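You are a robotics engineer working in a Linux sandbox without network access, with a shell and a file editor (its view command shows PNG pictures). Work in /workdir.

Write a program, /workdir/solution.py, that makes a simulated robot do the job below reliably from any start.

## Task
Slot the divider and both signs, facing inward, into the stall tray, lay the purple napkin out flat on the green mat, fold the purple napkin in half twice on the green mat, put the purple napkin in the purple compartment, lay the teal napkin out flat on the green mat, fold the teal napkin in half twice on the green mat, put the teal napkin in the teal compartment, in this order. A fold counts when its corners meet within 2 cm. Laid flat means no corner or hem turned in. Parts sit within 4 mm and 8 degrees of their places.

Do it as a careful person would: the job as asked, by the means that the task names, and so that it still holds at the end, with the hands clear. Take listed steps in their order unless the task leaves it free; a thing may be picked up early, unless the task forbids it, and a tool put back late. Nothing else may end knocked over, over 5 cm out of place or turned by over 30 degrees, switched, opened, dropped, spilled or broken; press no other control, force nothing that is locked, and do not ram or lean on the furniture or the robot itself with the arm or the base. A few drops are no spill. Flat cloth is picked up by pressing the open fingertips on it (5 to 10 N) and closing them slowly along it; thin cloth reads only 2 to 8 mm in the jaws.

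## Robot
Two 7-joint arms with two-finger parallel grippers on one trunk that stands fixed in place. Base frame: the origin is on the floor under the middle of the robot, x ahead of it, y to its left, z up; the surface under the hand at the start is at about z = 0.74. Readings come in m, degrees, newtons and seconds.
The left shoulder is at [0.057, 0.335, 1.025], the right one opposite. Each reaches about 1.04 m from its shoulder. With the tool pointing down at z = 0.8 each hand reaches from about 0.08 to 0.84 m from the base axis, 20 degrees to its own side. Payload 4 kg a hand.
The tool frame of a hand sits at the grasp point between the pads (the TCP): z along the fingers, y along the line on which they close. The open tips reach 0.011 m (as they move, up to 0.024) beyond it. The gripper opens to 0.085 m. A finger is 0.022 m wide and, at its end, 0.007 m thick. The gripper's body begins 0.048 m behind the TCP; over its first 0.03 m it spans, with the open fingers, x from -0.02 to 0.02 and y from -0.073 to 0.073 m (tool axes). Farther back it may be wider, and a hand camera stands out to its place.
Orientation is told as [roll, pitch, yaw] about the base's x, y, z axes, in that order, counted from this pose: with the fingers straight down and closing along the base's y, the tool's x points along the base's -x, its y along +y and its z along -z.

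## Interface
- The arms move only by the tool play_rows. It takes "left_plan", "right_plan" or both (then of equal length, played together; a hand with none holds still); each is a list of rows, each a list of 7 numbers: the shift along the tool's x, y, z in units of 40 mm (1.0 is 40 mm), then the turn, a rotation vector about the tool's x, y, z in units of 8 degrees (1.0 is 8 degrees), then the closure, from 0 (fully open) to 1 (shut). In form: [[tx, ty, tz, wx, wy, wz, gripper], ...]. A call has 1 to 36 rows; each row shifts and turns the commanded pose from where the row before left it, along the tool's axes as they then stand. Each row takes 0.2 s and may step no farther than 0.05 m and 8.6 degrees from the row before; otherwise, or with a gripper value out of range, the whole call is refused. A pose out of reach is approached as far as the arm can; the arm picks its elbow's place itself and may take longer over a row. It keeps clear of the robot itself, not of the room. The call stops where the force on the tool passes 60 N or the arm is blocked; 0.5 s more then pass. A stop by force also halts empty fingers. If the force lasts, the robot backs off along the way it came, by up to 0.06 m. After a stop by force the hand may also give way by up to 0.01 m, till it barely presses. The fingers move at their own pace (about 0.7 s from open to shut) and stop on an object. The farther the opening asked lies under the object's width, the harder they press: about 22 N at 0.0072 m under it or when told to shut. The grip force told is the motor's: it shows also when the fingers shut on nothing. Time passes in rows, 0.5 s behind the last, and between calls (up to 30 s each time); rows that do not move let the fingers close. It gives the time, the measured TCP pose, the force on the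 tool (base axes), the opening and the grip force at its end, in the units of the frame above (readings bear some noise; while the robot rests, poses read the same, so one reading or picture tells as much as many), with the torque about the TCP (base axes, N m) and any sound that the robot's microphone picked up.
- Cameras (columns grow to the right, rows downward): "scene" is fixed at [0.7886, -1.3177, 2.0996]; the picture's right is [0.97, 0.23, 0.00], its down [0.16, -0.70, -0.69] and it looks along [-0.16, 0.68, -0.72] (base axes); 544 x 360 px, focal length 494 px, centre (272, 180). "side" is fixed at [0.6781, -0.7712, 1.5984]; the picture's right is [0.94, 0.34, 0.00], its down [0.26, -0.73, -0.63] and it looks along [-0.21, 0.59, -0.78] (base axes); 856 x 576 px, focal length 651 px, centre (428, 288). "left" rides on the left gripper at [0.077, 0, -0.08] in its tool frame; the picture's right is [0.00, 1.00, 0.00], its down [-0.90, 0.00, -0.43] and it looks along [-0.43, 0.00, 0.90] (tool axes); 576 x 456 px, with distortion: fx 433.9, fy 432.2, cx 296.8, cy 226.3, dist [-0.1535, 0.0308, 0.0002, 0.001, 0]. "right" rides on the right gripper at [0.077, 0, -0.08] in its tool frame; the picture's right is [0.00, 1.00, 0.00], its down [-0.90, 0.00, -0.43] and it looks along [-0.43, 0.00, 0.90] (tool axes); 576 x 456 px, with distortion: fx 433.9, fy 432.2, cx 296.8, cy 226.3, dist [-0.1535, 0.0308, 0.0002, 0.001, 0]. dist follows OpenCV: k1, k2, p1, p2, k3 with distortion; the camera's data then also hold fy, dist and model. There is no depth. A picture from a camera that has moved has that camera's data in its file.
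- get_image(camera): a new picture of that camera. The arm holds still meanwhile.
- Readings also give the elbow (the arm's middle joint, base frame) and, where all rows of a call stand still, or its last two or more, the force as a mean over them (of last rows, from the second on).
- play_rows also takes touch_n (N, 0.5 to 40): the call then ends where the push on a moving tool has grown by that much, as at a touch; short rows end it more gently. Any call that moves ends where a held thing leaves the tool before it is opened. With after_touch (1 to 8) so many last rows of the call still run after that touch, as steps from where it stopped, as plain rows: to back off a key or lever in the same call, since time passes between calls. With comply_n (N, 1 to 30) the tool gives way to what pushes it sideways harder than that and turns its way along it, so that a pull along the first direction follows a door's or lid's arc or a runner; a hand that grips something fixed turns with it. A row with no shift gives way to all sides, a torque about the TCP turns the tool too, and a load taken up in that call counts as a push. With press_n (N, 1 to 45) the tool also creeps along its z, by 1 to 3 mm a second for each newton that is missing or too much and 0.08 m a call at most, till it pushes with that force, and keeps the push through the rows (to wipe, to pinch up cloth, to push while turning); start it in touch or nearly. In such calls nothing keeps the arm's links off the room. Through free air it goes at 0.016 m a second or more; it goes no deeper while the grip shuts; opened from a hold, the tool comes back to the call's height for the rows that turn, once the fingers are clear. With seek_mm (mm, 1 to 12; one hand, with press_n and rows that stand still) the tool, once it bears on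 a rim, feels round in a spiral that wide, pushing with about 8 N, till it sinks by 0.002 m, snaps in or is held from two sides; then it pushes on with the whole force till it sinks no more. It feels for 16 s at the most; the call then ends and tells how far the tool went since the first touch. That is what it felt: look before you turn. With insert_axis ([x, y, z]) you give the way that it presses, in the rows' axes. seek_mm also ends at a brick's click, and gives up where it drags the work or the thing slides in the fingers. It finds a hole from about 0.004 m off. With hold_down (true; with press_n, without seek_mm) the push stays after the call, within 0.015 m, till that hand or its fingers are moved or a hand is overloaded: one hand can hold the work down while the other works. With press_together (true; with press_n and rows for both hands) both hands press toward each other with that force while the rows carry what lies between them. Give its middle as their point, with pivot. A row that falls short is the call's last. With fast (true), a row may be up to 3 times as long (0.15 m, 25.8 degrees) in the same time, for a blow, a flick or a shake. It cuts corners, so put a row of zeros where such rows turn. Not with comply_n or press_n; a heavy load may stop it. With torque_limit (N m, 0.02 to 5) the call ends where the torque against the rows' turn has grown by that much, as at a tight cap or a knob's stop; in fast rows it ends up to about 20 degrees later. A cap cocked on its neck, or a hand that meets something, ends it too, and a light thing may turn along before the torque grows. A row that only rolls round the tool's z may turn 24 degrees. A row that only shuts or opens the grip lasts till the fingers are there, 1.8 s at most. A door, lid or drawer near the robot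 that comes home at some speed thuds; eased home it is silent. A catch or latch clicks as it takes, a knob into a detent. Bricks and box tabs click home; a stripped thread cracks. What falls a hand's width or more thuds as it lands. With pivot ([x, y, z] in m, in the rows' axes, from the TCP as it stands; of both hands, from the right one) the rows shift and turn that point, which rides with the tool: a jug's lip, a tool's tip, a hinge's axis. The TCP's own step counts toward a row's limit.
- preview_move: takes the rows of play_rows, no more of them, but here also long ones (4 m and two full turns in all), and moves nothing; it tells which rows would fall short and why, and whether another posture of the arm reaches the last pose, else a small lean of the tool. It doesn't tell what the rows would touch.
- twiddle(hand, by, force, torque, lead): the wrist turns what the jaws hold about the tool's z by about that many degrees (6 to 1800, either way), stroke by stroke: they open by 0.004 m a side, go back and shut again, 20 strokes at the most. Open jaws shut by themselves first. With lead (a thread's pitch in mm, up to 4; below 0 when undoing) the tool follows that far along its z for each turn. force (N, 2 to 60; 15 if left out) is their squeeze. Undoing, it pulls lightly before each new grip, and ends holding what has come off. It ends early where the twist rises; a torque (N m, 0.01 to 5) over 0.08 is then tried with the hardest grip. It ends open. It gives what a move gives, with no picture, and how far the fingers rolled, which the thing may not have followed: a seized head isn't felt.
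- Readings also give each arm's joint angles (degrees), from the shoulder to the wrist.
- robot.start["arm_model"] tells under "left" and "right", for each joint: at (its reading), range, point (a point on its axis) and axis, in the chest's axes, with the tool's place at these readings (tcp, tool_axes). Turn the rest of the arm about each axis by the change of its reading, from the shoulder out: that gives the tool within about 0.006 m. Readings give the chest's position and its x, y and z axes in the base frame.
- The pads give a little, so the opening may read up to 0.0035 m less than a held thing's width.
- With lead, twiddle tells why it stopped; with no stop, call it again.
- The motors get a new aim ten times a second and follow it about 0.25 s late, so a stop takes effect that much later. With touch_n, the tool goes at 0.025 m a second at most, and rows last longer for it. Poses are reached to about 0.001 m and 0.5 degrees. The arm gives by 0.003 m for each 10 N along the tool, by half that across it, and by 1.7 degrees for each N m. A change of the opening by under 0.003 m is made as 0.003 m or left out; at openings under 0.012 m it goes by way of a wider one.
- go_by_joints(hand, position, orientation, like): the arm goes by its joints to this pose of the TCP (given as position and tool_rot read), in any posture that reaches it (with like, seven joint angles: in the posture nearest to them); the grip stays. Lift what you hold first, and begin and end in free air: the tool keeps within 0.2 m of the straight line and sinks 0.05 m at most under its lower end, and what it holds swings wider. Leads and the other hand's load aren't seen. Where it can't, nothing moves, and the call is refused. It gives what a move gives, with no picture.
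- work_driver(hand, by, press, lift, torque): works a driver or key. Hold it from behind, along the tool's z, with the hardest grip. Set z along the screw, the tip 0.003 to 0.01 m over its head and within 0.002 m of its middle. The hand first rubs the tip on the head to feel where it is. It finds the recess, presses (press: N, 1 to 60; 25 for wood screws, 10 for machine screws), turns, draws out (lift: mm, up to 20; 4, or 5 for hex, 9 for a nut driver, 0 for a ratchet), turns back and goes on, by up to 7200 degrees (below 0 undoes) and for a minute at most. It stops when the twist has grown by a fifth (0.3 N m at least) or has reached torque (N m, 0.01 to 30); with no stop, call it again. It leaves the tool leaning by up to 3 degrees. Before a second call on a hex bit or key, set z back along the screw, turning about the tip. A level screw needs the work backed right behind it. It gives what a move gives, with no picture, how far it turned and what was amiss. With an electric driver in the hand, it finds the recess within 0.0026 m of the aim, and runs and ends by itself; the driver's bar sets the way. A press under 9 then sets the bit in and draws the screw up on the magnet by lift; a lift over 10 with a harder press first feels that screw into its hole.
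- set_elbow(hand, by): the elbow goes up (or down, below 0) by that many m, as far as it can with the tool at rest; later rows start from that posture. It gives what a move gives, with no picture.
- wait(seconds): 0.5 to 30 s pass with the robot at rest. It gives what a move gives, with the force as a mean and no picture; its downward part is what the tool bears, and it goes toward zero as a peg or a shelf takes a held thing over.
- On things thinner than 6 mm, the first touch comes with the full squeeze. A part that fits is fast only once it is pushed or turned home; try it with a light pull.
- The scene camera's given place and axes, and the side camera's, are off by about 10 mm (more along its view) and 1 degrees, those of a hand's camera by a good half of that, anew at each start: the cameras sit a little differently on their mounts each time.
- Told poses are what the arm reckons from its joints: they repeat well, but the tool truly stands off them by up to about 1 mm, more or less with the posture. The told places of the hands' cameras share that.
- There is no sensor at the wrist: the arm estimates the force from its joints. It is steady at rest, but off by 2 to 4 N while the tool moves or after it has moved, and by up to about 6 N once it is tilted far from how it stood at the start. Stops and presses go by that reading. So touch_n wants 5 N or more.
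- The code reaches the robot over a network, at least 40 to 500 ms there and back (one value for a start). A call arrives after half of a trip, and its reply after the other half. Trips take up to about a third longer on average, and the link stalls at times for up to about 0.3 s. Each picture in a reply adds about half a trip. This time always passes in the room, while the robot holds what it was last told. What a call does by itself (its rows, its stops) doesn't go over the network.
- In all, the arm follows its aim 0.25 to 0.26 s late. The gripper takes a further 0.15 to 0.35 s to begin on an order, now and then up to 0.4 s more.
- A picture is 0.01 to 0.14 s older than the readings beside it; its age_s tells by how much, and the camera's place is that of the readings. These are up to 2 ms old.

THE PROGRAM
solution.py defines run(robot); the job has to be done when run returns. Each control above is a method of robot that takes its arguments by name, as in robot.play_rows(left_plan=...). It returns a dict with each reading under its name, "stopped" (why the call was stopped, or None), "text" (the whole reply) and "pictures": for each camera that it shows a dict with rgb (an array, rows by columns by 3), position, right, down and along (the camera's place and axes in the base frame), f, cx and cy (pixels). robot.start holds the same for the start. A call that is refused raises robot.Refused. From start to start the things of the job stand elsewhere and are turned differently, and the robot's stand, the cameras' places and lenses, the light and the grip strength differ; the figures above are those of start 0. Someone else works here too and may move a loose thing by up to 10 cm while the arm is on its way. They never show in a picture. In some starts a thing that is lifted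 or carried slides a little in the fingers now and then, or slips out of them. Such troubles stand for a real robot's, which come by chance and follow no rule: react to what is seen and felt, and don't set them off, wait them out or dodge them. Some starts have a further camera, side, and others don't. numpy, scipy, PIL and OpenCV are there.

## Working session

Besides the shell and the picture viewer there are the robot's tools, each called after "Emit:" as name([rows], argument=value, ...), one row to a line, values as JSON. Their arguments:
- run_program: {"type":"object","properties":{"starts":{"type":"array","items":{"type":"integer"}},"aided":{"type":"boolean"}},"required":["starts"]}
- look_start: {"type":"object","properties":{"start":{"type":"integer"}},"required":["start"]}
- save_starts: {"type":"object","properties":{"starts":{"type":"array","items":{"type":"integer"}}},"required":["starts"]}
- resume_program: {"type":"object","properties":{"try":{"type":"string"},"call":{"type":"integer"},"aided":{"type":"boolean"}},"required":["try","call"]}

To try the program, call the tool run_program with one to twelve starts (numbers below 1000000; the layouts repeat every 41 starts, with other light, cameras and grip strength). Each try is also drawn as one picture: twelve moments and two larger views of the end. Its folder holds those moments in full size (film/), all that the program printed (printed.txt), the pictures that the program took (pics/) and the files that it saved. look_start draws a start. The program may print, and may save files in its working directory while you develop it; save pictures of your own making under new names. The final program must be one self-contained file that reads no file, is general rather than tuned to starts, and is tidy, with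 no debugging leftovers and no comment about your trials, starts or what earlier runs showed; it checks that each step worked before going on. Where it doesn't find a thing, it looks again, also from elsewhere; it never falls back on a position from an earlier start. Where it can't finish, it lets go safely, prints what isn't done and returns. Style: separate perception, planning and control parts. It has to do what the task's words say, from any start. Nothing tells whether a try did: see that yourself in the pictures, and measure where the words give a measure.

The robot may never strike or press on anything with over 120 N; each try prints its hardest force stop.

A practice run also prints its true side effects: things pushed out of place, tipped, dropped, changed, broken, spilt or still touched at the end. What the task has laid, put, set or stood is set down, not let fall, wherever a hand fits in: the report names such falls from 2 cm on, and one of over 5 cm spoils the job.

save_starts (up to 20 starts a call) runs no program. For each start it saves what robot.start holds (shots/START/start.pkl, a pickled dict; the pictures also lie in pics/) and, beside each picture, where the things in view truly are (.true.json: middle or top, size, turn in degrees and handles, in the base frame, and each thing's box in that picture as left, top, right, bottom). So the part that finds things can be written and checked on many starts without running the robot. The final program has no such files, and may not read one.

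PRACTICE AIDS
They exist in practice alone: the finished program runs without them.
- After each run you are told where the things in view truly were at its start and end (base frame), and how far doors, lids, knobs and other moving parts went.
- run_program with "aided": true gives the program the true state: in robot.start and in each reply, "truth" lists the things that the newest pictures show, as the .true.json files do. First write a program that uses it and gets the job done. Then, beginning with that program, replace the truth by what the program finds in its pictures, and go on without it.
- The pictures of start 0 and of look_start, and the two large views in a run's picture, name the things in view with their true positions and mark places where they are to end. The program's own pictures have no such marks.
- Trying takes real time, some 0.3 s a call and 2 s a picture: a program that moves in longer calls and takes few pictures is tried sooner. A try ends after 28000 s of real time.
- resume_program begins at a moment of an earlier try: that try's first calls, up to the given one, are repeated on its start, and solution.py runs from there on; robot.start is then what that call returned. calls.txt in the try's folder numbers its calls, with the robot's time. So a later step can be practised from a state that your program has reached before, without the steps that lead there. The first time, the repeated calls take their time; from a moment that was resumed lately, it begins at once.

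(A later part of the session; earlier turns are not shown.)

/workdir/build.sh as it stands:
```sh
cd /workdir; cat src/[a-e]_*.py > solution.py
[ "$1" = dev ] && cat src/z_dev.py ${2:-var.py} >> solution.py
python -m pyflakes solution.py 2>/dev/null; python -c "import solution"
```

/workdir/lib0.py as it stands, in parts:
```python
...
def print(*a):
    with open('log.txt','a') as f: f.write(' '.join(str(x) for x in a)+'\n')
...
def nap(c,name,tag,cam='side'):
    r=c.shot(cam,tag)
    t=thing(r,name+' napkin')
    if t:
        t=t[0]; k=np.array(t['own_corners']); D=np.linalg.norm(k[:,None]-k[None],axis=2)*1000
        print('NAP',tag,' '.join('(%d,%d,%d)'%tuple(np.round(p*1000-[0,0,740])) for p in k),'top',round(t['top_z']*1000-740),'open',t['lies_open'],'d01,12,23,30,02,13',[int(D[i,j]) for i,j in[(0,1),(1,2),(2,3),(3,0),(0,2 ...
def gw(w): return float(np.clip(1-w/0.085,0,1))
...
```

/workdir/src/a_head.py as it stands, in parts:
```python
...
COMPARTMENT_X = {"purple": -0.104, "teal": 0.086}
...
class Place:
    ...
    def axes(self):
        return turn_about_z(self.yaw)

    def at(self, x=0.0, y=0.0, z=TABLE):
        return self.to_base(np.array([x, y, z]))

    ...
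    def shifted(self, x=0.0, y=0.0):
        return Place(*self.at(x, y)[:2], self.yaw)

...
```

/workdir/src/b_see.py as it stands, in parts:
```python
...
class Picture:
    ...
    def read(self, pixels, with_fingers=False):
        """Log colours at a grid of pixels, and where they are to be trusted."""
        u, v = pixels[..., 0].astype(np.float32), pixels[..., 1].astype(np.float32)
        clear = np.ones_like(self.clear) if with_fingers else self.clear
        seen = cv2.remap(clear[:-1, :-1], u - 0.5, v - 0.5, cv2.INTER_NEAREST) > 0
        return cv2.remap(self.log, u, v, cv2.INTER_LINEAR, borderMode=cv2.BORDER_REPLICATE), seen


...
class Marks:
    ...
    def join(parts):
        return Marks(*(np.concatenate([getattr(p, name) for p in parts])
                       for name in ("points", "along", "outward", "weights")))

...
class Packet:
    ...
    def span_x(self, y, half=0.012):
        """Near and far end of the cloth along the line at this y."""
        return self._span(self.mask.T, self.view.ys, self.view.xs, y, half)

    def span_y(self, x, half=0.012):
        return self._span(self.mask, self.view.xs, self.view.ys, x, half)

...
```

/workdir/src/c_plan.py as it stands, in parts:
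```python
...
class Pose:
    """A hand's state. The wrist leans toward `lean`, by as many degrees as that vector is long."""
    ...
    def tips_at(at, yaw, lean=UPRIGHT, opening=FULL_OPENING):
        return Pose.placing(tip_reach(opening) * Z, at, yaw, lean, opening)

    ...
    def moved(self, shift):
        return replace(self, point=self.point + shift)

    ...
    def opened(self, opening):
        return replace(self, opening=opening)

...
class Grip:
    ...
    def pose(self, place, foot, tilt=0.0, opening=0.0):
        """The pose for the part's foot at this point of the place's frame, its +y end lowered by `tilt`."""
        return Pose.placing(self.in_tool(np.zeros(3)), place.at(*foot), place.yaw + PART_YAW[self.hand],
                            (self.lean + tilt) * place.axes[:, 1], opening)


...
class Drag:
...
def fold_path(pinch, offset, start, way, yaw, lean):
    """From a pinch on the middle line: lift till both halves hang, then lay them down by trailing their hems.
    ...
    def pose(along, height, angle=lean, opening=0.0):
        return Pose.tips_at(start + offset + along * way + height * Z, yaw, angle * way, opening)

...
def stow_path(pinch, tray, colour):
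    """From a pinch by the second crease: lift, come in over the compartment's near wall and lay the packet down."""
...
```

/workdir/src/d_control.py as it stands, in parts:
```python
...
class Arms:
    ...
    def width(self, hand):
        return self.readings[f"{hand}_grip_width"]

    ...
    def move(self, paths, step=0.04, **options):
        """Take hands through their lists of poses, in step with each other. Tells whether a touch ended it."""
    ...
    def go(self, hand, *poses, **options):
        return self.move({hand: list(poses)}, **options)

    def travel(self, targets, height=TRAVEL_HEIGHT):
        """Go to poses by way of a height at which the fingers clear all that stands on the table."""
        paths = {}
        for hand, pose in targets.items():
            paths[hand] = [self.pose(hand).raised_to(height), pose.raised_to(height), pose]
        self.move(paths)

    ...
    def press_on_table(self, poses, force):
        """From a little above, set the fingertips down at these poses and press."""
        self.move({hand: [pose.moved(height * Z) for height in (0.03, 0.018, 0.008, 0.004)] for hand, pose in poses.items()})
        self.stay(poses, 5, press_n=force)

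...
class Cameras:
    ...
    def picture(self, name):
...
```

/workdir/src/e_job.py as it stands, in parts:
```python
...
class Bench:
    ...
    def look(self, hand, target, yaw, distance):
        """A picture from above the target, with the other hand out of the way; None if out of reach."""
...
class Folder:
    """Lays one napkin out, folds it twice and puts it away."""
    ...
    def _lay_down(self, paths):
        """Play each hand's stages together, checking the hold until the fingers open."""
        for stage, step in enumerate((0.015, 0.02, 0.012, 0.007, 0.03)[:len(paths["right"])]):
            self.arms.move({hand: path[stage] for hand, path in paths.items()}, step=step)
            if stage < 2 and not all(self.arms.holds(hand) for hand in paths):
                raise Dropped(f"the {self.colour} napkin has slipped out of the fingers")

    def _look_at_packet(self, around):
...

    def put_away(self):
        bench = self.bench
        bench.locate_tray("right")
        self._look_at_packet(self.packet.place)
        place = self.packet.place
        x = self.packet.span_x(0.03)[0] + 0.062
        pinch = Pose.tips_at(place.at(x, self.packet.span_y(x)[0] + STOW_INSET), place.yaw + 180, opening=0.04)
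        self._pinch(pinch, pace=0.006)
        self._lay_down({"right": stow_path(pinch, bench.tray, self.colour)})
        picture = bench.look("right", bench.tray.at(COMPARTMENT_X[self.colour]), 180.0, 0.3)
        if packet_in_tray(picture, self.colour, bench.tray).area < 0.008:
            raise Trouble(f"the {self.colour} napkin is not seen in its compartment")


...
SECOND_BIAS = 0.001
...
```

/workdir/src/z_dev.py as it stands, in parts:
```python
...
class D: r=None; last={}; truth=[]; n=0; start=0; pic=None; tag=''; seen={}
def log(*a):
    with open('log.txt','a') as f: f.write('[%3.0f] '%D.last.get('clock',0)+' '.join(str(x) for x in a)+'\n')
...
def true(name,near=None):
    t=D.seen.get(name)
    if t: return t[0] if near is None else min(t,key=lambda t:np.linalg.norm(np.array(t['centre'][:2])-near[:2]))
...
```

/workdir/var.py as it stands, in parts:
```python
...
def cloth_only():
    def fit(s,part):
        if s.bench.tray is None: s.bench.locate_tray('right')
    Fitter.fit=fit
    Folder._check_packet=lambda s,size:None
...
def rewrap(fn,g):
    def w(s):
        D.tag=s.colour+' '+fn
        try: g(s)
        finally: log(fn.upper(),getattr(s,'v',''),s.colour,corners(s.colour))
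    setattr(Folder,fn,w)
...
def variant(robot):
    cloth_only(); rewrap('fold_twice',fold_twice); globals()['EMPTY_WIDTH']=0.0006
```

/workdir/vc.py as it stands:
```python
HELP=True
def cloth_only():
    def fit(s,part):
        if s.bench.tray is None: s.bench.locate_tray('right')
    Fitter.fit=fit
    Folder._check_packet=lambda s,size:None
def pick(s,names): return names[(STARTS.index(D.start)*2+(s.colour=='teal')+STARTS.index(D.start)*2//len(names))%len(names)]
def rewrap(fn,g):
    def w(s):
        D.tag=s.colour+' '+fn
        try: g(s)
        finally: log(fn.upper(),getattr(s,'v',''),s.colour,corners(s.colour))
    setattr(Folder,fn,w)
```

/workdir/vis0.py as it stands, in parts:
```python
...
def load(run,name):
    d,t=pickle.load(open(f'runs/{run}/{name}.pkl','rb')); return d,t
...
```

```bash
cd /workdir && cat ex16.py | cut -c1-260; for d in runs/020_start2[0-5]; do cut -c1-170 $d/log.txt | grep -vE "^(turn|slide|touch|jump)" | sed 's/d01,12,23,30,02,13//' ; done | head -60
```

```text
SS=[20,21,22,23,24,25,27,28,29,31,32,33]
@safe
def run(robot):
    c=Ctl(robot); s=start_no(robot); m=mat_of(robot); i=SS.index(s)
    a=np.array(thing(robot.start,'purple napkin')[0]['centre'][:2]); fy=m[1]-np.clip(m[1],-0.05,0.05)
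    home(c,'right',[m[0]+0.1,m[1]-0.3,1.08],90); home(c,'left',[a[0]+0.13,a[1],1.08],270)
    c.shot('right','cr0'); c.shot('left','cl0'); c.shot('scene','cs0')
    turn(c,'right',np.array([m[0]+0.1,m[1]-0.15,0.98]),180); c.shot('right','cr1')
    turn(c,'right',np.array([m[0]+0.05,m[1]-0.15,1.0]),250); c.shot('right','cr2')
    turn(c,'right',np.array([m[0],m[1]-0.35,1.0]),90)
    turn(c,'left',np.array([m[0]+0.1,m[1]+0.2,0.98]),170); c.shot('left','cl1')
    turn(c,'left',np.array([a[0]+0.03,a[1]-0.1,0.96]),270); c.shot('left','cl2')
    for j,n in enumerate(('purple','teal')):
        F=(i+2*j)%4; V=(i//4+j+i%4)%3
        if V==2 and m[1]>0.08: V=0
        print('#',n,'F',F,'V',V); N=n[0]
        T=lambda:thing(c.last,n+' napkin')[0]; top=lambda:round(T()['top_z']*1000-740)
        if n=='teal':
            turn(c,'left',np.array([m[0]+0.2,m[1]+0.325,0.95]),180); c.shot('left','t00')
            a,r=sq(c,n,''); off=X*(-0.14+0.010)
            pull(c,'left',a+off,np.array([m[0]+0.012,a[1]])+off,lean(X,4)@down(180)); sq(c,n,'leg1')
            turn(c,'left',np.array([m[0],a[1]-0.1,0.9]),270)
        c.shot('left',N+'01'); a,r=sq(c,n,''); R=Rz(r)
        down_at(c,{'left':a-R[:2,1]*0.128},{'left':down(270+r)},0.085,9)
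        c.play({'left':[(*c.pose('left'),0)]*3+c.line('left',[m[0]-0.01,fy-0.128,c.pose('left')[0][2]],down(270),step=0.012)},press_n=9)
        rel(c,['left'],[0,0,0.06],step=0.04); c.go('left',[m[0],fy+0.1,1.0]); c.shot('left',N+'02'); ctr,r=sq(c,n,'slid'); e=Rz(r)[:2,1]
        H=['left','right']; w,dw=[(0.030,0.012),(0.030,0.1),(0.042,0.1),(0.056,0.1)][F]
        P={h:ctr+e*0.118*SG[h] for h in H}; over(c,{h:(P[h],YW[h]) for h in H},wide=0)
        base={h:down(YW[h]+r) for h in H}; tot=0
        for k in range(3):
            down_at(c,P,base,w,10); ws=shut(c,H,w,10,dw); tot+=w; print('pinch',w,top(),ws)
            if min(ws)>0.0005: break
            rel(c,H,[0,0,0.002],g=gw(0.014)); rel(c,H,[0,0,0.035],step=0.02); w=0.056; dw=0.1
        ramp(c,base,Rz(r)[:2,0],[m[0]-0.14,fy],0.14-tot/2+0.006,0.13,0.11,22,n,N+'1')
        park(c,m); k=np.array(T()['centre'][:2]); turn(c,'right',np.array([*k,0.93]),180); rel(c,['right'],[0,0,0],g=0); c.shot('right',N+'1e'); t=rep(c,n,'FOLD1')
        if t['lies_open']>0.6 or t['lies_open']<0.3: print('bad fold'); return
        k=np.array(t['own_corners'])[:,:2]; o=np.argsort(k[:,1]); e=k[o[2:]].mean(0)-k[o[:2]].mean(0); e/=np.linalg.norm(e); u=np.array([e[1],-e[0]])
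        yaw=180+np.degrees(np.arctan2(-e[0],e[1])); w=0.056; dw=[0.1,0.004,0.1][V]
        if V<2:
            H=['right']; P={'right':k.mean(0)+u*0.055}; B={'right':down(yaw)}; base={'right':down(180)}
        else:
            H=['left','right']; P={'left':k.mean(0)+u*0.021,'right':k.mean(0)+u*0.111}
            over(c,{'left':(P['left'],0),'right':(P['right'],180)})
            base={'left':lean(-X,7)@down(0),'right':lean(X,7)@down(180)}; B={h:Rz(yaw-180)@base[h] for h in H}
        down_at(c,P,B,w,9); ws=shut(c,H,w,9,dw); print('pinch2',top(),ws); c.shot('right',N+'_22')
        g=np.array(thing(robot.start,n+' compartment')[0]['top'][:2]); x=m[0]+0.03
        ramp(c,base,-Y,[x,m[1]+0.17],0.14-w/2+0.006,0.13,0.11,30,n,N+'2')
        if V==2: park(c,m)
        k=np.array(T()['centre'][:2]); turn(c,'right',np.array([*k,0.9]),180); rel(c,['right'],[0,0,0],g=0); c.shot('right',N+'2e'); t=rep(c,n,'FOLD2')
        k=np.array(t['own_corners'])[:,:2]; D=np.linalg.norm(k[:,None]-k[None],axis=2).max(); H=['right']
        if 0.012<D<0.04:
            q=k.mean(0); dg=np.array([1,-1])/2**.5
            if i%2: moves=[(135,q-dg*0.04,q+dg*(0.004+0.012-0.011),0.024)]
            else: moves=[(180,q+[-0.04,-0.008],q+[0.005-0.011,-0.008],0.010),(90,q+[0.012,0.04],q+[0.012,0.011-0.005],0.010)]
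            for yw,p0,p1,ww in moves:
                turn(c,'right',np.array([*p0,0.82]),yw); down_at(c,{'right':p0},{'right':down(yw)},ww,5)
                c.play({'right':[(*c.pose('right'),gw(ww))]*2+c.line('right',[*p1,c.pose('right')[0][2]],step=0.005)+c.line('right',[*(p0*.5+p1*.5),c.pose('right')[0][2]],step=0.01,start=(np.array([*p1,c.pose('right')[0][2]]),down(yw)))},press_n=5)
                rel(c,H,[0,0,0.06],step=0.04); rep(c,n,'  square%d'%yw)
            turn(c,'right',np.array([*(q+[0.05,-0.06]),0.9]),180); c.shot('right',N+'2f'); t=T()
        base={'right':down(180)}
        k=np.array(t['own_corners'])[:,:2].mean(0); P=k+[0.06,-0.113]; w=0.04
        down_at(c,{'right':P},base,w,8); c.shot('right',N+'_30')
        print('pinch3',shut(c,H,w,8,0.1 if j else 0.004))
        d=-Y; gx=g[0]-0.002
        goto(c,base,P,0.15,0,d); goto(c,base,[gx,g[1]+0.14],0.135,15,d,step=0.02); goto(c,base,[gx,g[1]+0.07],0.12,15,d); goto(c,base,[gx,g[1]+0.01],0.06,15,d)
        goto(c,base,[gx,g[1]-0.02],0.045,15,d); goto(c,base,[gx,g[1]-0.044],0.014,8,d)
        rel(c,H,[0,0,0],g=gw(0.014)); goto(c,base,[gx,g[1]-0.048],0.06,0,d)
        c.go('right',[g[0]-0.01,g[1],0.93],down(180),0); c.shot('right',N+'_33'); t=rep(c,n,'FINAL'); print(np.round(np.array(t['centre'][:2])-g,3))
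        turn(c,'right',np.array([m[0],m[1]-0.35,1.0]),90)
home right [  5.  25.   0.  68.   0.  87. -95.] [  6.  25.   1.  68.  -0.  87. -95.] 2.9
home left [ -1.  25.   0.  68.  -0.  87. -89.] [ -1.  25.   1.  68.  -0.  87. -88.] 7.4
# purple F 0 V 0
slid [-11 -14] rot 0.4 [280 280 280 280] 1.0
pinch 0.03 15 [0.0015, 0.0015]
FOLD1 (-2,140,1) (1,-139,0) (3,-140,0) (-2,139,0) top 9 0.53 MAX [1 2]
pinch2 29 [0.0024]
FOLD2 (-1,0,1) (4,-4,0) (-1,3,1) (0,1,1) top 22 0.24 MAX 10
pinch3 [0.0024]
FINAL (-2,0,7) (6,-2,5) (-2,4,6) (-1,-1,6) top 31 0.21 MAX 11
[ 0.001 -0.01 ]
# teal F 2 V 1
leg1 [ 10 326] rot 0.4 [280 280 280 280] 1.0
slid [ -7 -15] rot -0.2 [280 280 280 280] 1.0
pinch 0.042 0 [0.0003, 0.0]
pinch 0.056 0 [0.0, 0.0]
pinch 0.056 1 [0.0, 0.0]
FOLD1 (-72,139,0) (-70,-136,0) (71,-140,0) (73,137,0) top 6 0.54 MAX [142 146]
pinch2 25 [0.002]
FOLD2 (-23,41,19) (9,-13,0) (13,-14,24) (0,-12,26) top 28 0.16 MAX 67
pinch3 [0.0]
FINAL (-23,41,19) (9,-13,0) (13,-14,24) (0,-12,26) top 28 0.16 MAX 67
[-0.103  0.332]
home right [  5.  25.   0.  68.  -0.  87. -95.] [  6.  25.   2.  68.  -1.  87. -95.] 12.7
home left [ -1.  25.   0.  68.  -0.  87. -89.] [ -0.  25.   2.  68.  -1.  87. -88.] 25.3
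# purple F 1 V 1
slid [-10 -14] rot 0.0 [280 280 280 280] 1.0
pinch 0.03 14 [0.0016, 0.002]
FOLD1 (-1,140,1) (-1,-140,0) (1,-140,0) (1,140,0) top 10 0.53 MAX [3 3]
pinch2 32 [0.0023]
FOLD2 (-4,0,2) (3,-4,0) (-1,2,1) (2,3,1) top 22 0.25 MAX 8
pinch3 [0.0023]
FINAL (-9,-7,6) (6,0,5) (-1,2,6) (5,5,6) top 32 0.21 MAX 19
[-0.001 -0.009]
# teal F 3 V 2
leg1 [ 13 326] rot -0.6 [280 280 280 280] 1.0
slid [ -7 -16] rot -0.8 [280 274 280 280] 1.0
pinch 0.056 24 [0.0029, 0.0016]
FOLD1 (1,139,1) (1,-141,1) (-6,-138,0) (3,140,0) top 13 0.47 MAX [2 8]
pinch2 25 [0.002, 0.0023]
FOLD2 (-3,-1,2) (2,-4,0) (-1,3,1) (2,4,1) top 14 0.22 MAX 9
pinch3 [0.0023]
FINAL (-13,-18,8) (10,6,5) (2,9,6) (0,3,6) top 30 0.19 MAX 34
[-0.004 -0.01 ]
home right [ -7.  25.   0.  68.  -0.  87. -83.] [ -6.  25.   1.  68.  -0.  87. -83.] 3.4
home left [  10.   28.    0.   63.    0.   89. -100.] [   9.   28.   -1.   64.    0.   89. -100.] 16.2
# purple F 2 V 2
slid [-9 48] rot 0.2 [280 276 280 280] 1.0
pinch 0.042 8 [0.0, 0.0]
pinch 0.056 15 [0.0, 0.0017]
pinch 0.056 21 [0.0017, 0.002]
FOLD1 (5,144,3) (3,-130,0) (10,-144,0) (-17,130,0) top 18 0.36 MAX [15 27]
pinch2 34 [0.002, 0.0]
[122] l [0.4991, -0.0368, 0.7938] [0.3, -6.8, 2.7] F [-0.3, -1.1, -1.9] w 0.002 err 0.11 stopped in row 3 (right hand): the held thing left the tool; the comma
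[122] r [0.5888, -0.0323, 0.7931] [0.2, -6.9, -177.6] F [0.1, 1.4, -0.8] w 0.0 err 0.1108 stopped in row 3 (right hand): the held thing left the tool; the comma
  w [0.002, 0.0]
[134] l [0.4324, -0.1708, 0.7686] [30.2, -6.0, -3.5] F [1.1, -1.5, 0.4] w 0.014 err 0.0222 
[134] r [0.5261, -0.1749, 0.771] [-30.0, -5.9, -176.6] F [-1.9, 2.7, -1.9] w 0.014 err 0.0146 
     TXT left hand out of reach, approached as far as the arm can: ro
FOLD2 (3,7,4) (-1,-16,0) (0,11,3) (-1,-4,1) top 30 0.15 MAX 28
```

```bash
cd /workdir && for d in runs/020_*; do awk '/^#/{v=$0} /^FOLD1/{f=$0; sub(/.*top/,"top",f)} /^pinch2/{p=$0} /^FOLD2/{ if (v ~ /V 2/) print v " | " f " | " p " | " $0}' $d/log.txt; done | cut -c1-200
```

```text
# teal F 3 V 2 | top 13 0.47 MAX [2 8] | pinch2 25 [0.002, 0.0023] | FOLD2 (-3,-1,2) (2,-4,0) (-1,3,1) (2,4,1) top 14 0.22 MAX 9
# purple F 2 V 2 | top 18 0.36 MAX [15 27] | pinch2 34 [0.002, 0.0] | FOLD2 (3,7,4) (-1,-16,0) (0,11,3) (-1,-4,1) top 30 0.15 MAX 28
# teal F 2 V 2 | top 4 0.54 MAX [142 151] | pinch2 11 [0.0008, 0.0] | FOLD2 (-82,133,0) (-68,-138,0) (83,-98,0) (66,104,0) top 5 0.49 MAX [151 157]
# purple F 1 V 2 | top 10 0.53 MAX [0 1] | pinch2 25 [0.0023, 0.0023] | FOLD2 (-1,-4,1) (-2,-2,0) (1,6,1) (2,0,1) top 24 0.24 MAX 10
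# teal F 1 V 2 | top 13 0.45 MAX [1 3] | pinch2 27 [0.002, 0.0025] | FOLD2 (1,5,2) (-3,-8,0) (-2,1,1) (3,1,1) top 17 0.23 MAX 14
# purple F 0 V 2 | top 12 0.49 MAX [3 8] | pinch2 27 [0.002, 0.002] | FOLD2 (-1,0,2) (-5,-11,1) (4,11,1) (2,-1,1) top 12 0.25 MAX 24
# teal F 0 V 2 | top 18 0.47 MAX [3 4] | pinch2 19 [0.002, 0.0024] | FOLD2 (-6,0,2) (-4,-5,0) (0,-4,1) (11,10,1) top 26 0.22 MAX 22
# purple F 3 V 2 | top 16 0.39 MAX [ 9 13] | pinch2 23 [0.0019, 0.0] | FOLD2 (-41,-10,7) (-11,-12,19) (-31,-17,8) (83,39,0) top 59 0.2 MAX 134
```

```bash
cd /workdir && wc -l ex[1-9].py | head -12; for f in ex4.py ex5.py ex6.py; do echo "## $f"; cut -c1-200 $f | head -32; done; ls runs | cut -c1-3 | uniq -c | head -12
```

```text
   15 ex1.py
   29 ex2.py
   17 ex3.py
   17 ex4.py
   32 ex5.py
   17 ex6.py
   23 ex7.py
   16 ex8.py
   25 ex9.py
  191 total
## ex4.py
def run(robot):
    c=Ctl(robot); c.v=True
    c.jump('left',[0.42,0.175,0.95],270)
    c.jump('right',[0.40,-0.45,0.95],90)
    slide(c,'left',[0.42,0.175],[0.45,-0.15],down(270))
    c.v=False
    c.go('left',[0.45,0.15,0.9])
    t=nap(c,'purple','d0'); x,y,_=t['centre']
    pinch(c,{'left':([x,y+0.105],down(270)),'right':([x,y-0.105],down(90))},0.06)
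    nap(c,'purple','d1'); c.shot('left','d1l')
    H=['left','right']; c.yaw={'left':270,'right':90}
    curve(c,H,[(0,0,0.08,I)]); nap(c,'purple','d2')
    curve(c,H,[(-0.05,0,0.16,I)]); nap(c,'purple','d3');c.shot('left','d3l')
    curve(c,H,[(0.03,0,0.13,tilt('y',20)),(0.07,0,0.07,tilt('y',35))]); nap(c,'purple','d4')
    curve(c,H,[(0.06,0,0.015,tilt('y',40))]); nap(c,'purple','d5')
    rel(c,H,[0,0,0],g=gw(0.025)); nap(c,'purple','d6')
    rel(c,H,[0.05,0,0.04]);rel(c,H,[0.0,0,0.08],step=0.03); nap(c,'purple','d7'); c.shot('left','d7l'); c.shot('right','d7r')
## ex5.py
def run(robot):
    c=Ctl(robot); s=start_no(robot); m=mat_of(robot)
    w,inset,edge,w2,xo={0:(0.06,0.105,0.010,0.06,0.0),2:(0.048,0.115,0.015,0.085,0.0),6:(0.075,0.115,0.035,0.06,-0.03)}[s]
    t=thing(robot.start,'purple napkin')[0]; a=np.array(t['centre'][:2])
    c.jump('left',[a[0],a[1]-0.1,0.95],270)
    c.jump('right',[m[0],m[1]-0.35,0.95],90)
    slide(c,'left',a+[0,-0.14+edge],m+[0,-0.14+edge],down(270))
    c.go('left',[m[0],m[1]+0.2,0.9])
    t=nap(c,'purple','d0'); x,y,_=t['centre']
    pinch(c,{'left':([x,y+inset],down(270)),'right':([x,y-inset],down(90))},w)
    nap(c,'purple','d1')
    H=['left','right']; c.yaw={'left':270,'right':90}
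    curve(c,H,[(0,0,0.06,I),(0.11,0,0.15,I)]); t=nap(c,'purple','d2')
    L=0.15-(min(k[2] for k in t['own_corners'])-0.74); print('L',L)
    curve(c,H,[(0,0,L+0.004,I),(-0.08,0,L-0.014,tilt('y',-15))]); nap(c,'purple','d3')
    curve(c,H,[(-0.06,0,0.055,tilt('y',-25)),(-0.11,0,0.012,tilt('y',-30))]); nap(c,'purple','d4')
    rel(c,H,[0,0,0],g=gw(0.02))
    rel(c,H,[-0.03,0,0.03]);rel(c,H,[0.0,0,0.08],step=0.03)
    c.play({'left':c.line('left',[m[0],m[1]+0.3,0.95],down(270)),'right':c.line('right',[m[0],m[1]-0.05,0.9],down(180))})
    t=nap(c,'purple','d5'); c.shot('right','d5r')
    k=np.array(t['own_corners']); x=k[:,0].mean()-0.07+xo; y=k[:,1].mean()
    H=['right']; c.yaw={'right':180}
    pinch(c,{'right':([x,y],down(180))},w2)
    nap(c,'purple','e1'); c.shot('right','e1r')
    curve(c,H,[(0,0,0.06,I),(0,0.11,0.15,I)]); t=nap(c,'purple','e2')
    L=0.15-(min(k[2] for k in t['own_corners'])-0.74); print('L',L)
    curve(c,H,[(0,0,L+0.004,I),(0,-0.08,L-0.014,tilt('x',15))]); nap(c,'purple','e3')
    curve(c,H,[(0,-0.06,0.055,tilt('x',25)),(0,-0.11,0.012,tilt('x',30))]); nap(c,'purple','e4')
    rel(c,H,[0,0,0],g=gw(0.02))
    rel(c,H,[0,-0.03,0.03]);rel(c,H,[0.0,0,0.08],step=0.03)
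    c.go('right',[x-0.03,y,0.86],down(180),0)
    t=nap(c,'purple','e5'); c.shot('right','e5r')
## ex6.py
def run(robot):
    c=Ctl(robot); s=start_no(robot); m=mat_of(robot)
    w,f,dw,off,edge,dyaw={0:(0.06,7,0.004,0,0.015,0),2:(0.085,7,0.004,0,0.015,0),6:(0.06,12,0.004,0,0.025,0),7:(0.06,7,0.004,0.011,0.025,0),12:(0.06,7,0.012,0,0.02,0),16:(0.06,7,0.004,0,0.02,20)}[s]
    t=thing(robot.start,'purple napkin')[0]; a=np.array(t['centre'][:2])
    turn(c,'right',[m[0],m[1]-0.35,0.95],90)
    turn(c,'left',[a[0],a[1]-0.1,0.95],270)
    slide(c,'left',a+[0,-0.14+edge],m+[0,-0.14+edge],down(270))
    c.go('left',[m[0],m[1]+0.2,0.9]); napt(c,'purple','pre')
    t=nap(c,'purple','d0'); x,y,_=t['centre']; x+=off
    H=['left','right']; c.yaw={'left':270,'right':90}
    touch(c,{'left':([x,y+0.11],down(270+dyaw)),'right':([x,y-0.11],down(90+dyaw))},w,f)
    cur=w
    for i,to in enumerate([w-0.012,w-0.024,0.024,0.012]):
        close(c,H,list(np.arange(cur-dw,to-1e-4,-dw)),f); cur=to
        nap(c,'purple',f'p{i}','left')
    close(c,H,[0,0],f); nap(c,'purple','p4','left')
    rel(c,H,[0,0,0.04]); nap(c,'purple','p5','left'); print([c.last[h+'_grip_width'] for h in H])
      1 004
      1 005
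      1 006
      1 007
      3 008
      6 009
      6 010
      6 011
     12 012
      6 013
      4 014
      6 015
```

```bash
cd /workdir && cat > an1.py <<'E'
import glob,pickle,numpy as np,re,sys
np.set_printoptions(suppress=True,linewidth=220,precision=0)
def K(f,c):
    d,t,o,mo,cast,tag=pickle.load(open(f,'rb')); t=[x for x in t if x['name']==c+' napkin']
    return (np.array(t[0]['own_corners'])*1000,t[0]['top_z']*1000-740,o) if t else (None,0,o)
rows=[]
for r in sorted(glob.glob('runs/025_*')):
    fs=sorted(glob.glob(r+'/*.pkl')); tags=[pickle.load(open(f,'rb'))[5] for f in fs]; L=open(r+'/log.txt').read()
    for c in('purple','teal'):
        v,g=re.search(r'FOLD_TWICE (\w) '+c+r'.*GAP (\d+)',L).groups()
        a=[f for f,t in zip(fs,tags) if t==c+' fold_once'][-1]; b=[f for f,t in zip(fs,tags) if t==c+' fold_twice' and 'fold_twice' in f][-1]
        k0,_,_=K(a,c); k1,top,o=K(b,c); d=(k1-k0)
        off=o['right_position'][1]*1000-k1[:,1].mean()
        rows.append(f"{v} {r[-7:]} {c[0]} gap {g:>3} top {top:.0f} w {o['right_grip_width']*1000:.1f} dy top {d[0,1]:.0f},{d[1,1]:.0f} bot {d[3,1]:.0f},{d[2,1]:.0f} | dx top {d[0,0]:.0f},{d[1,0]:.0f} bot {d[3,0]:.0f},{d[2,0]:.0f} off {off:.1f}")
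print('\n'.join(sorted(rows)))
E
python an1.py
```

```text
A _start0 p gap  17 top 22 w 3.7 dy top -15,16 bot -13,15 | dx top -3,1 bot -1,1 off 2.4
A start11 t gap 144 top 18 w 1.6 dy top -12,18 bot -13,18 | dx top -1,-2 bot -1,-3 off -1.2
A start14 p gap  98 top 21 w 2.2 dy top -14,17 bot -14,17 | dx top -1,1 bot -1,1 off 0.7
A start17 t gap  14 top 24 w 2.1 dy top -16,14 bot -16,14 | dx top 0,4 bot 0,3 off 1.4
A start20 p gap  25 top 22 w 1.5 dy top -15,17 bot -14,16 | dx top -2,1 bot -1,1 off 1.1
A start23 t gap  10 top 21 w 1.5 dy top -13,20 bot -12,20 | dx top -2,-3 bot -1,-4 off 0.4
B _start0 t gap  12 top 31 w 5.1 dy top -29,29 bot -29,29 | dx top -2,1 bot -2,2 off 1.7
B start10 p gap  47 top 32 w 3.2 dy top -26,34 bot -24,34 | dx top 2,0 bot 4,-3 off -2.1
B start14 t gap  10 top 28 w 2.5 dy top -27,30 bot -26,33 | dx top 1,1 bot 2,-2 off -0.7
B start19 p gap   6 top 30 w 2.3 dy top -28,30 bot -28,29 | dx top 0,3 bot 0,4 off 0.9
B start20 t gap   6 top 29 w 2.4 dy top -28,30 bot -28,34 | dx top -1,1 bot -1,-3 off 0.5
B start22 p gap  18 top 30 w 3.6 dy top -28,31 bot -24,34 | dx top 8,3 bot 4,-1 off -1.1
C _start9 p gap   9 top 28 w 1.9 dy top -33,33 bot -31,32 | dx top 1,2 bot 3,0 off 4.0
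C start10 t gap  10 top 30 w 2.0 dy top -34,37 bot -33,35 | dx top -3,1 bot 0,0 off 0.6
C start12 p gap  18 top 33 w 2.0 dy top -34,37 bot -33,32 | dx top -3,3 bot -1,4 off 1.8
C start19 t gap  17 top 33 w 1.9 dy top -35,32 bot -34,31 | dx top -5,3 bot -2,3 off 4.2
C start21 p gap  17 top 30 w 2.3 dy top -35,38 bot -35,34 | dx top -6,2 bot -3,4 off 3.2
C start22 t gap  10 top 27 w 2.5 dy top -28,38 bot -28,34 | dx top 2,0 bot 4,3 off -1.2
D _start9 t gap  21 top 32 w 2.4 dy top -42,42 bot -40,41 | dx top 1,4 bot 5,3 off 1.2
D start11 p gap  37 top 30 w 2.0 dy top -47,43 bot -41,45 | dx top -2,0 bot 4,1 off 2.4
D start12 t gap   7 top 32 w 2.9 dy top -41,45 bot -41,45 | dx top 0,0 bot 2,-2 off -0.6
D start17 p gap  20 top 31 w 2.1 dy top -41,41 bot -39,43 | dx top 0,3 bot 2,2 off -0.8
D start21 t gap  20 top 24 w 4.4 dy top -44,44 bot -41,44 | dx top -3,0 bot 1,0 off 3.6
D start23 p gap   7 top 31 w 1.9 dy top -43,48 bot -41,46 | dx top -2,0 bot 0,1 off -0.7
```

```bash
cd /workdir && cat >> vc.py <<'E'
def snap(s,what,cam='right'):
    s.cameras.picture(cam); t=true(s.colour+' napkin')
    if t:
        k=np.array(t['own_corners'])*1000; tip=s.arms.pose('right').tips*1000
        log('  snap',what,D.pic[:3],' '.join('(%d,%d,%d)'%tuple(np.round(p)) for p in k-k.mean(0)),'mid',np.round(k.mean(0)-tip))
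def lay_down(self, paths):
    for stage, step in enumerate((0.015, 0.02, 0.012, 0.007, 0.03)[:len(paths["right"])]):
        if stage==0 and len(paths)==1: snap(self,'pinched')
        self.arms.move({hand: path[stage] for hand, path in paths.items()}, step=step)
        if len(paths)==1 and stage in(1,2): snap(self,['','hang','laid'][stage],'right')
def pick2(s,names,other): return names[(STARTS.index(D.start)*2+(s.colour=='teal'))//len(other)%len(names)]
def pick1(s,names): return names[(STARTS.index(D.start)*2+(s.colour=='teal'))%len(names)]
E
cat > v26.py <<'E'
STARTS=[24,25,26,27,28,29,31,32,33,34,35,36]
def fold_twice(self):
    v=self.v=pick1(self,'BEF')
    place, mat, arms = self.packet.place, self.bench.mat, self.arms
    w,pace,f,dx={'B':(.057,.085,12,.063),'E':(.057,.085,20,.063),'F':(.057,.085,12,.049)}[v]
    near,far=self.packet.span_x(0.0); x=near+dx
    y = np.mean(self.packet.span_y(x - 0.025)) + SECOND_BIAS
    pinch = Pose.tips_at(place.at(x, y), place.yaw + 180, opening=w)
    arms.travel({"right": pinch.moved(0.04 * Z)})
    arms.press_on_table({"right": pinch}, f); arms.pinch(["right"], f, pace)
    self._lay_down({"right": fold_path(pinch, np.zeros(3), mat.at(0.03, 0.17), -mat.axes[:, 1], mat.yaw + 180, 30)})
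    self._look_at_packet(mat.shifted(0.04, -0.01))
def put_away(self):
    v=self.v=pick2(self,'abc','BEF'); bench,arms=self.bench,self.arms
    place = self.packet.place; x = self.packet.span_x(0.03)[0] + 0.063; edge=self.packet.span_y(x)[0]
    w={'a':.04,'b':.048,'c':.057}[v]
    pinch = Pose.tips_at(place.at(x, edge-0.008+w/2), place.yaw + 180, opening=w)
    arms.travel({"right": pinch.moved(0.04 * Z)}); arms.press_on_table({"right": pinch}, 10)
    if v=='b':
        h=arms.pose('right'); ws=list(np.arange(w-0.006,0.003,-0.006))+[0]*5; lag=[w]+ws
        arms.go('right',h,h,*[h.opened(a).moved(place.axes[:,1]*(w-b)/2) for a,b in zip(ws,lag)],press_n=10); log('   pinch',[arms.width('right')])
        pinch=pinch.moved(place.axes[:,1]*w/2)
    else: arms.pinch(['right'],10,0.085)
    self._lay_down({"right": stow_path(pinch, bench.tray, self.colour)})
    bench.look("right", bench.tray.at(COMPARTMENT_X[self.colour]), 180.0, 0.3)
def variant(robot):
    cloth_only(); rewrap('fold_twice',fold_twice); rewrap('put_away',put_away); Folder._lay_down=lay_down; globals()['EMPTY_WIDTH']=0.0006
E
cat vc.py v26.py > var.py; ./build.sh dev
```

```text
(no output)
```

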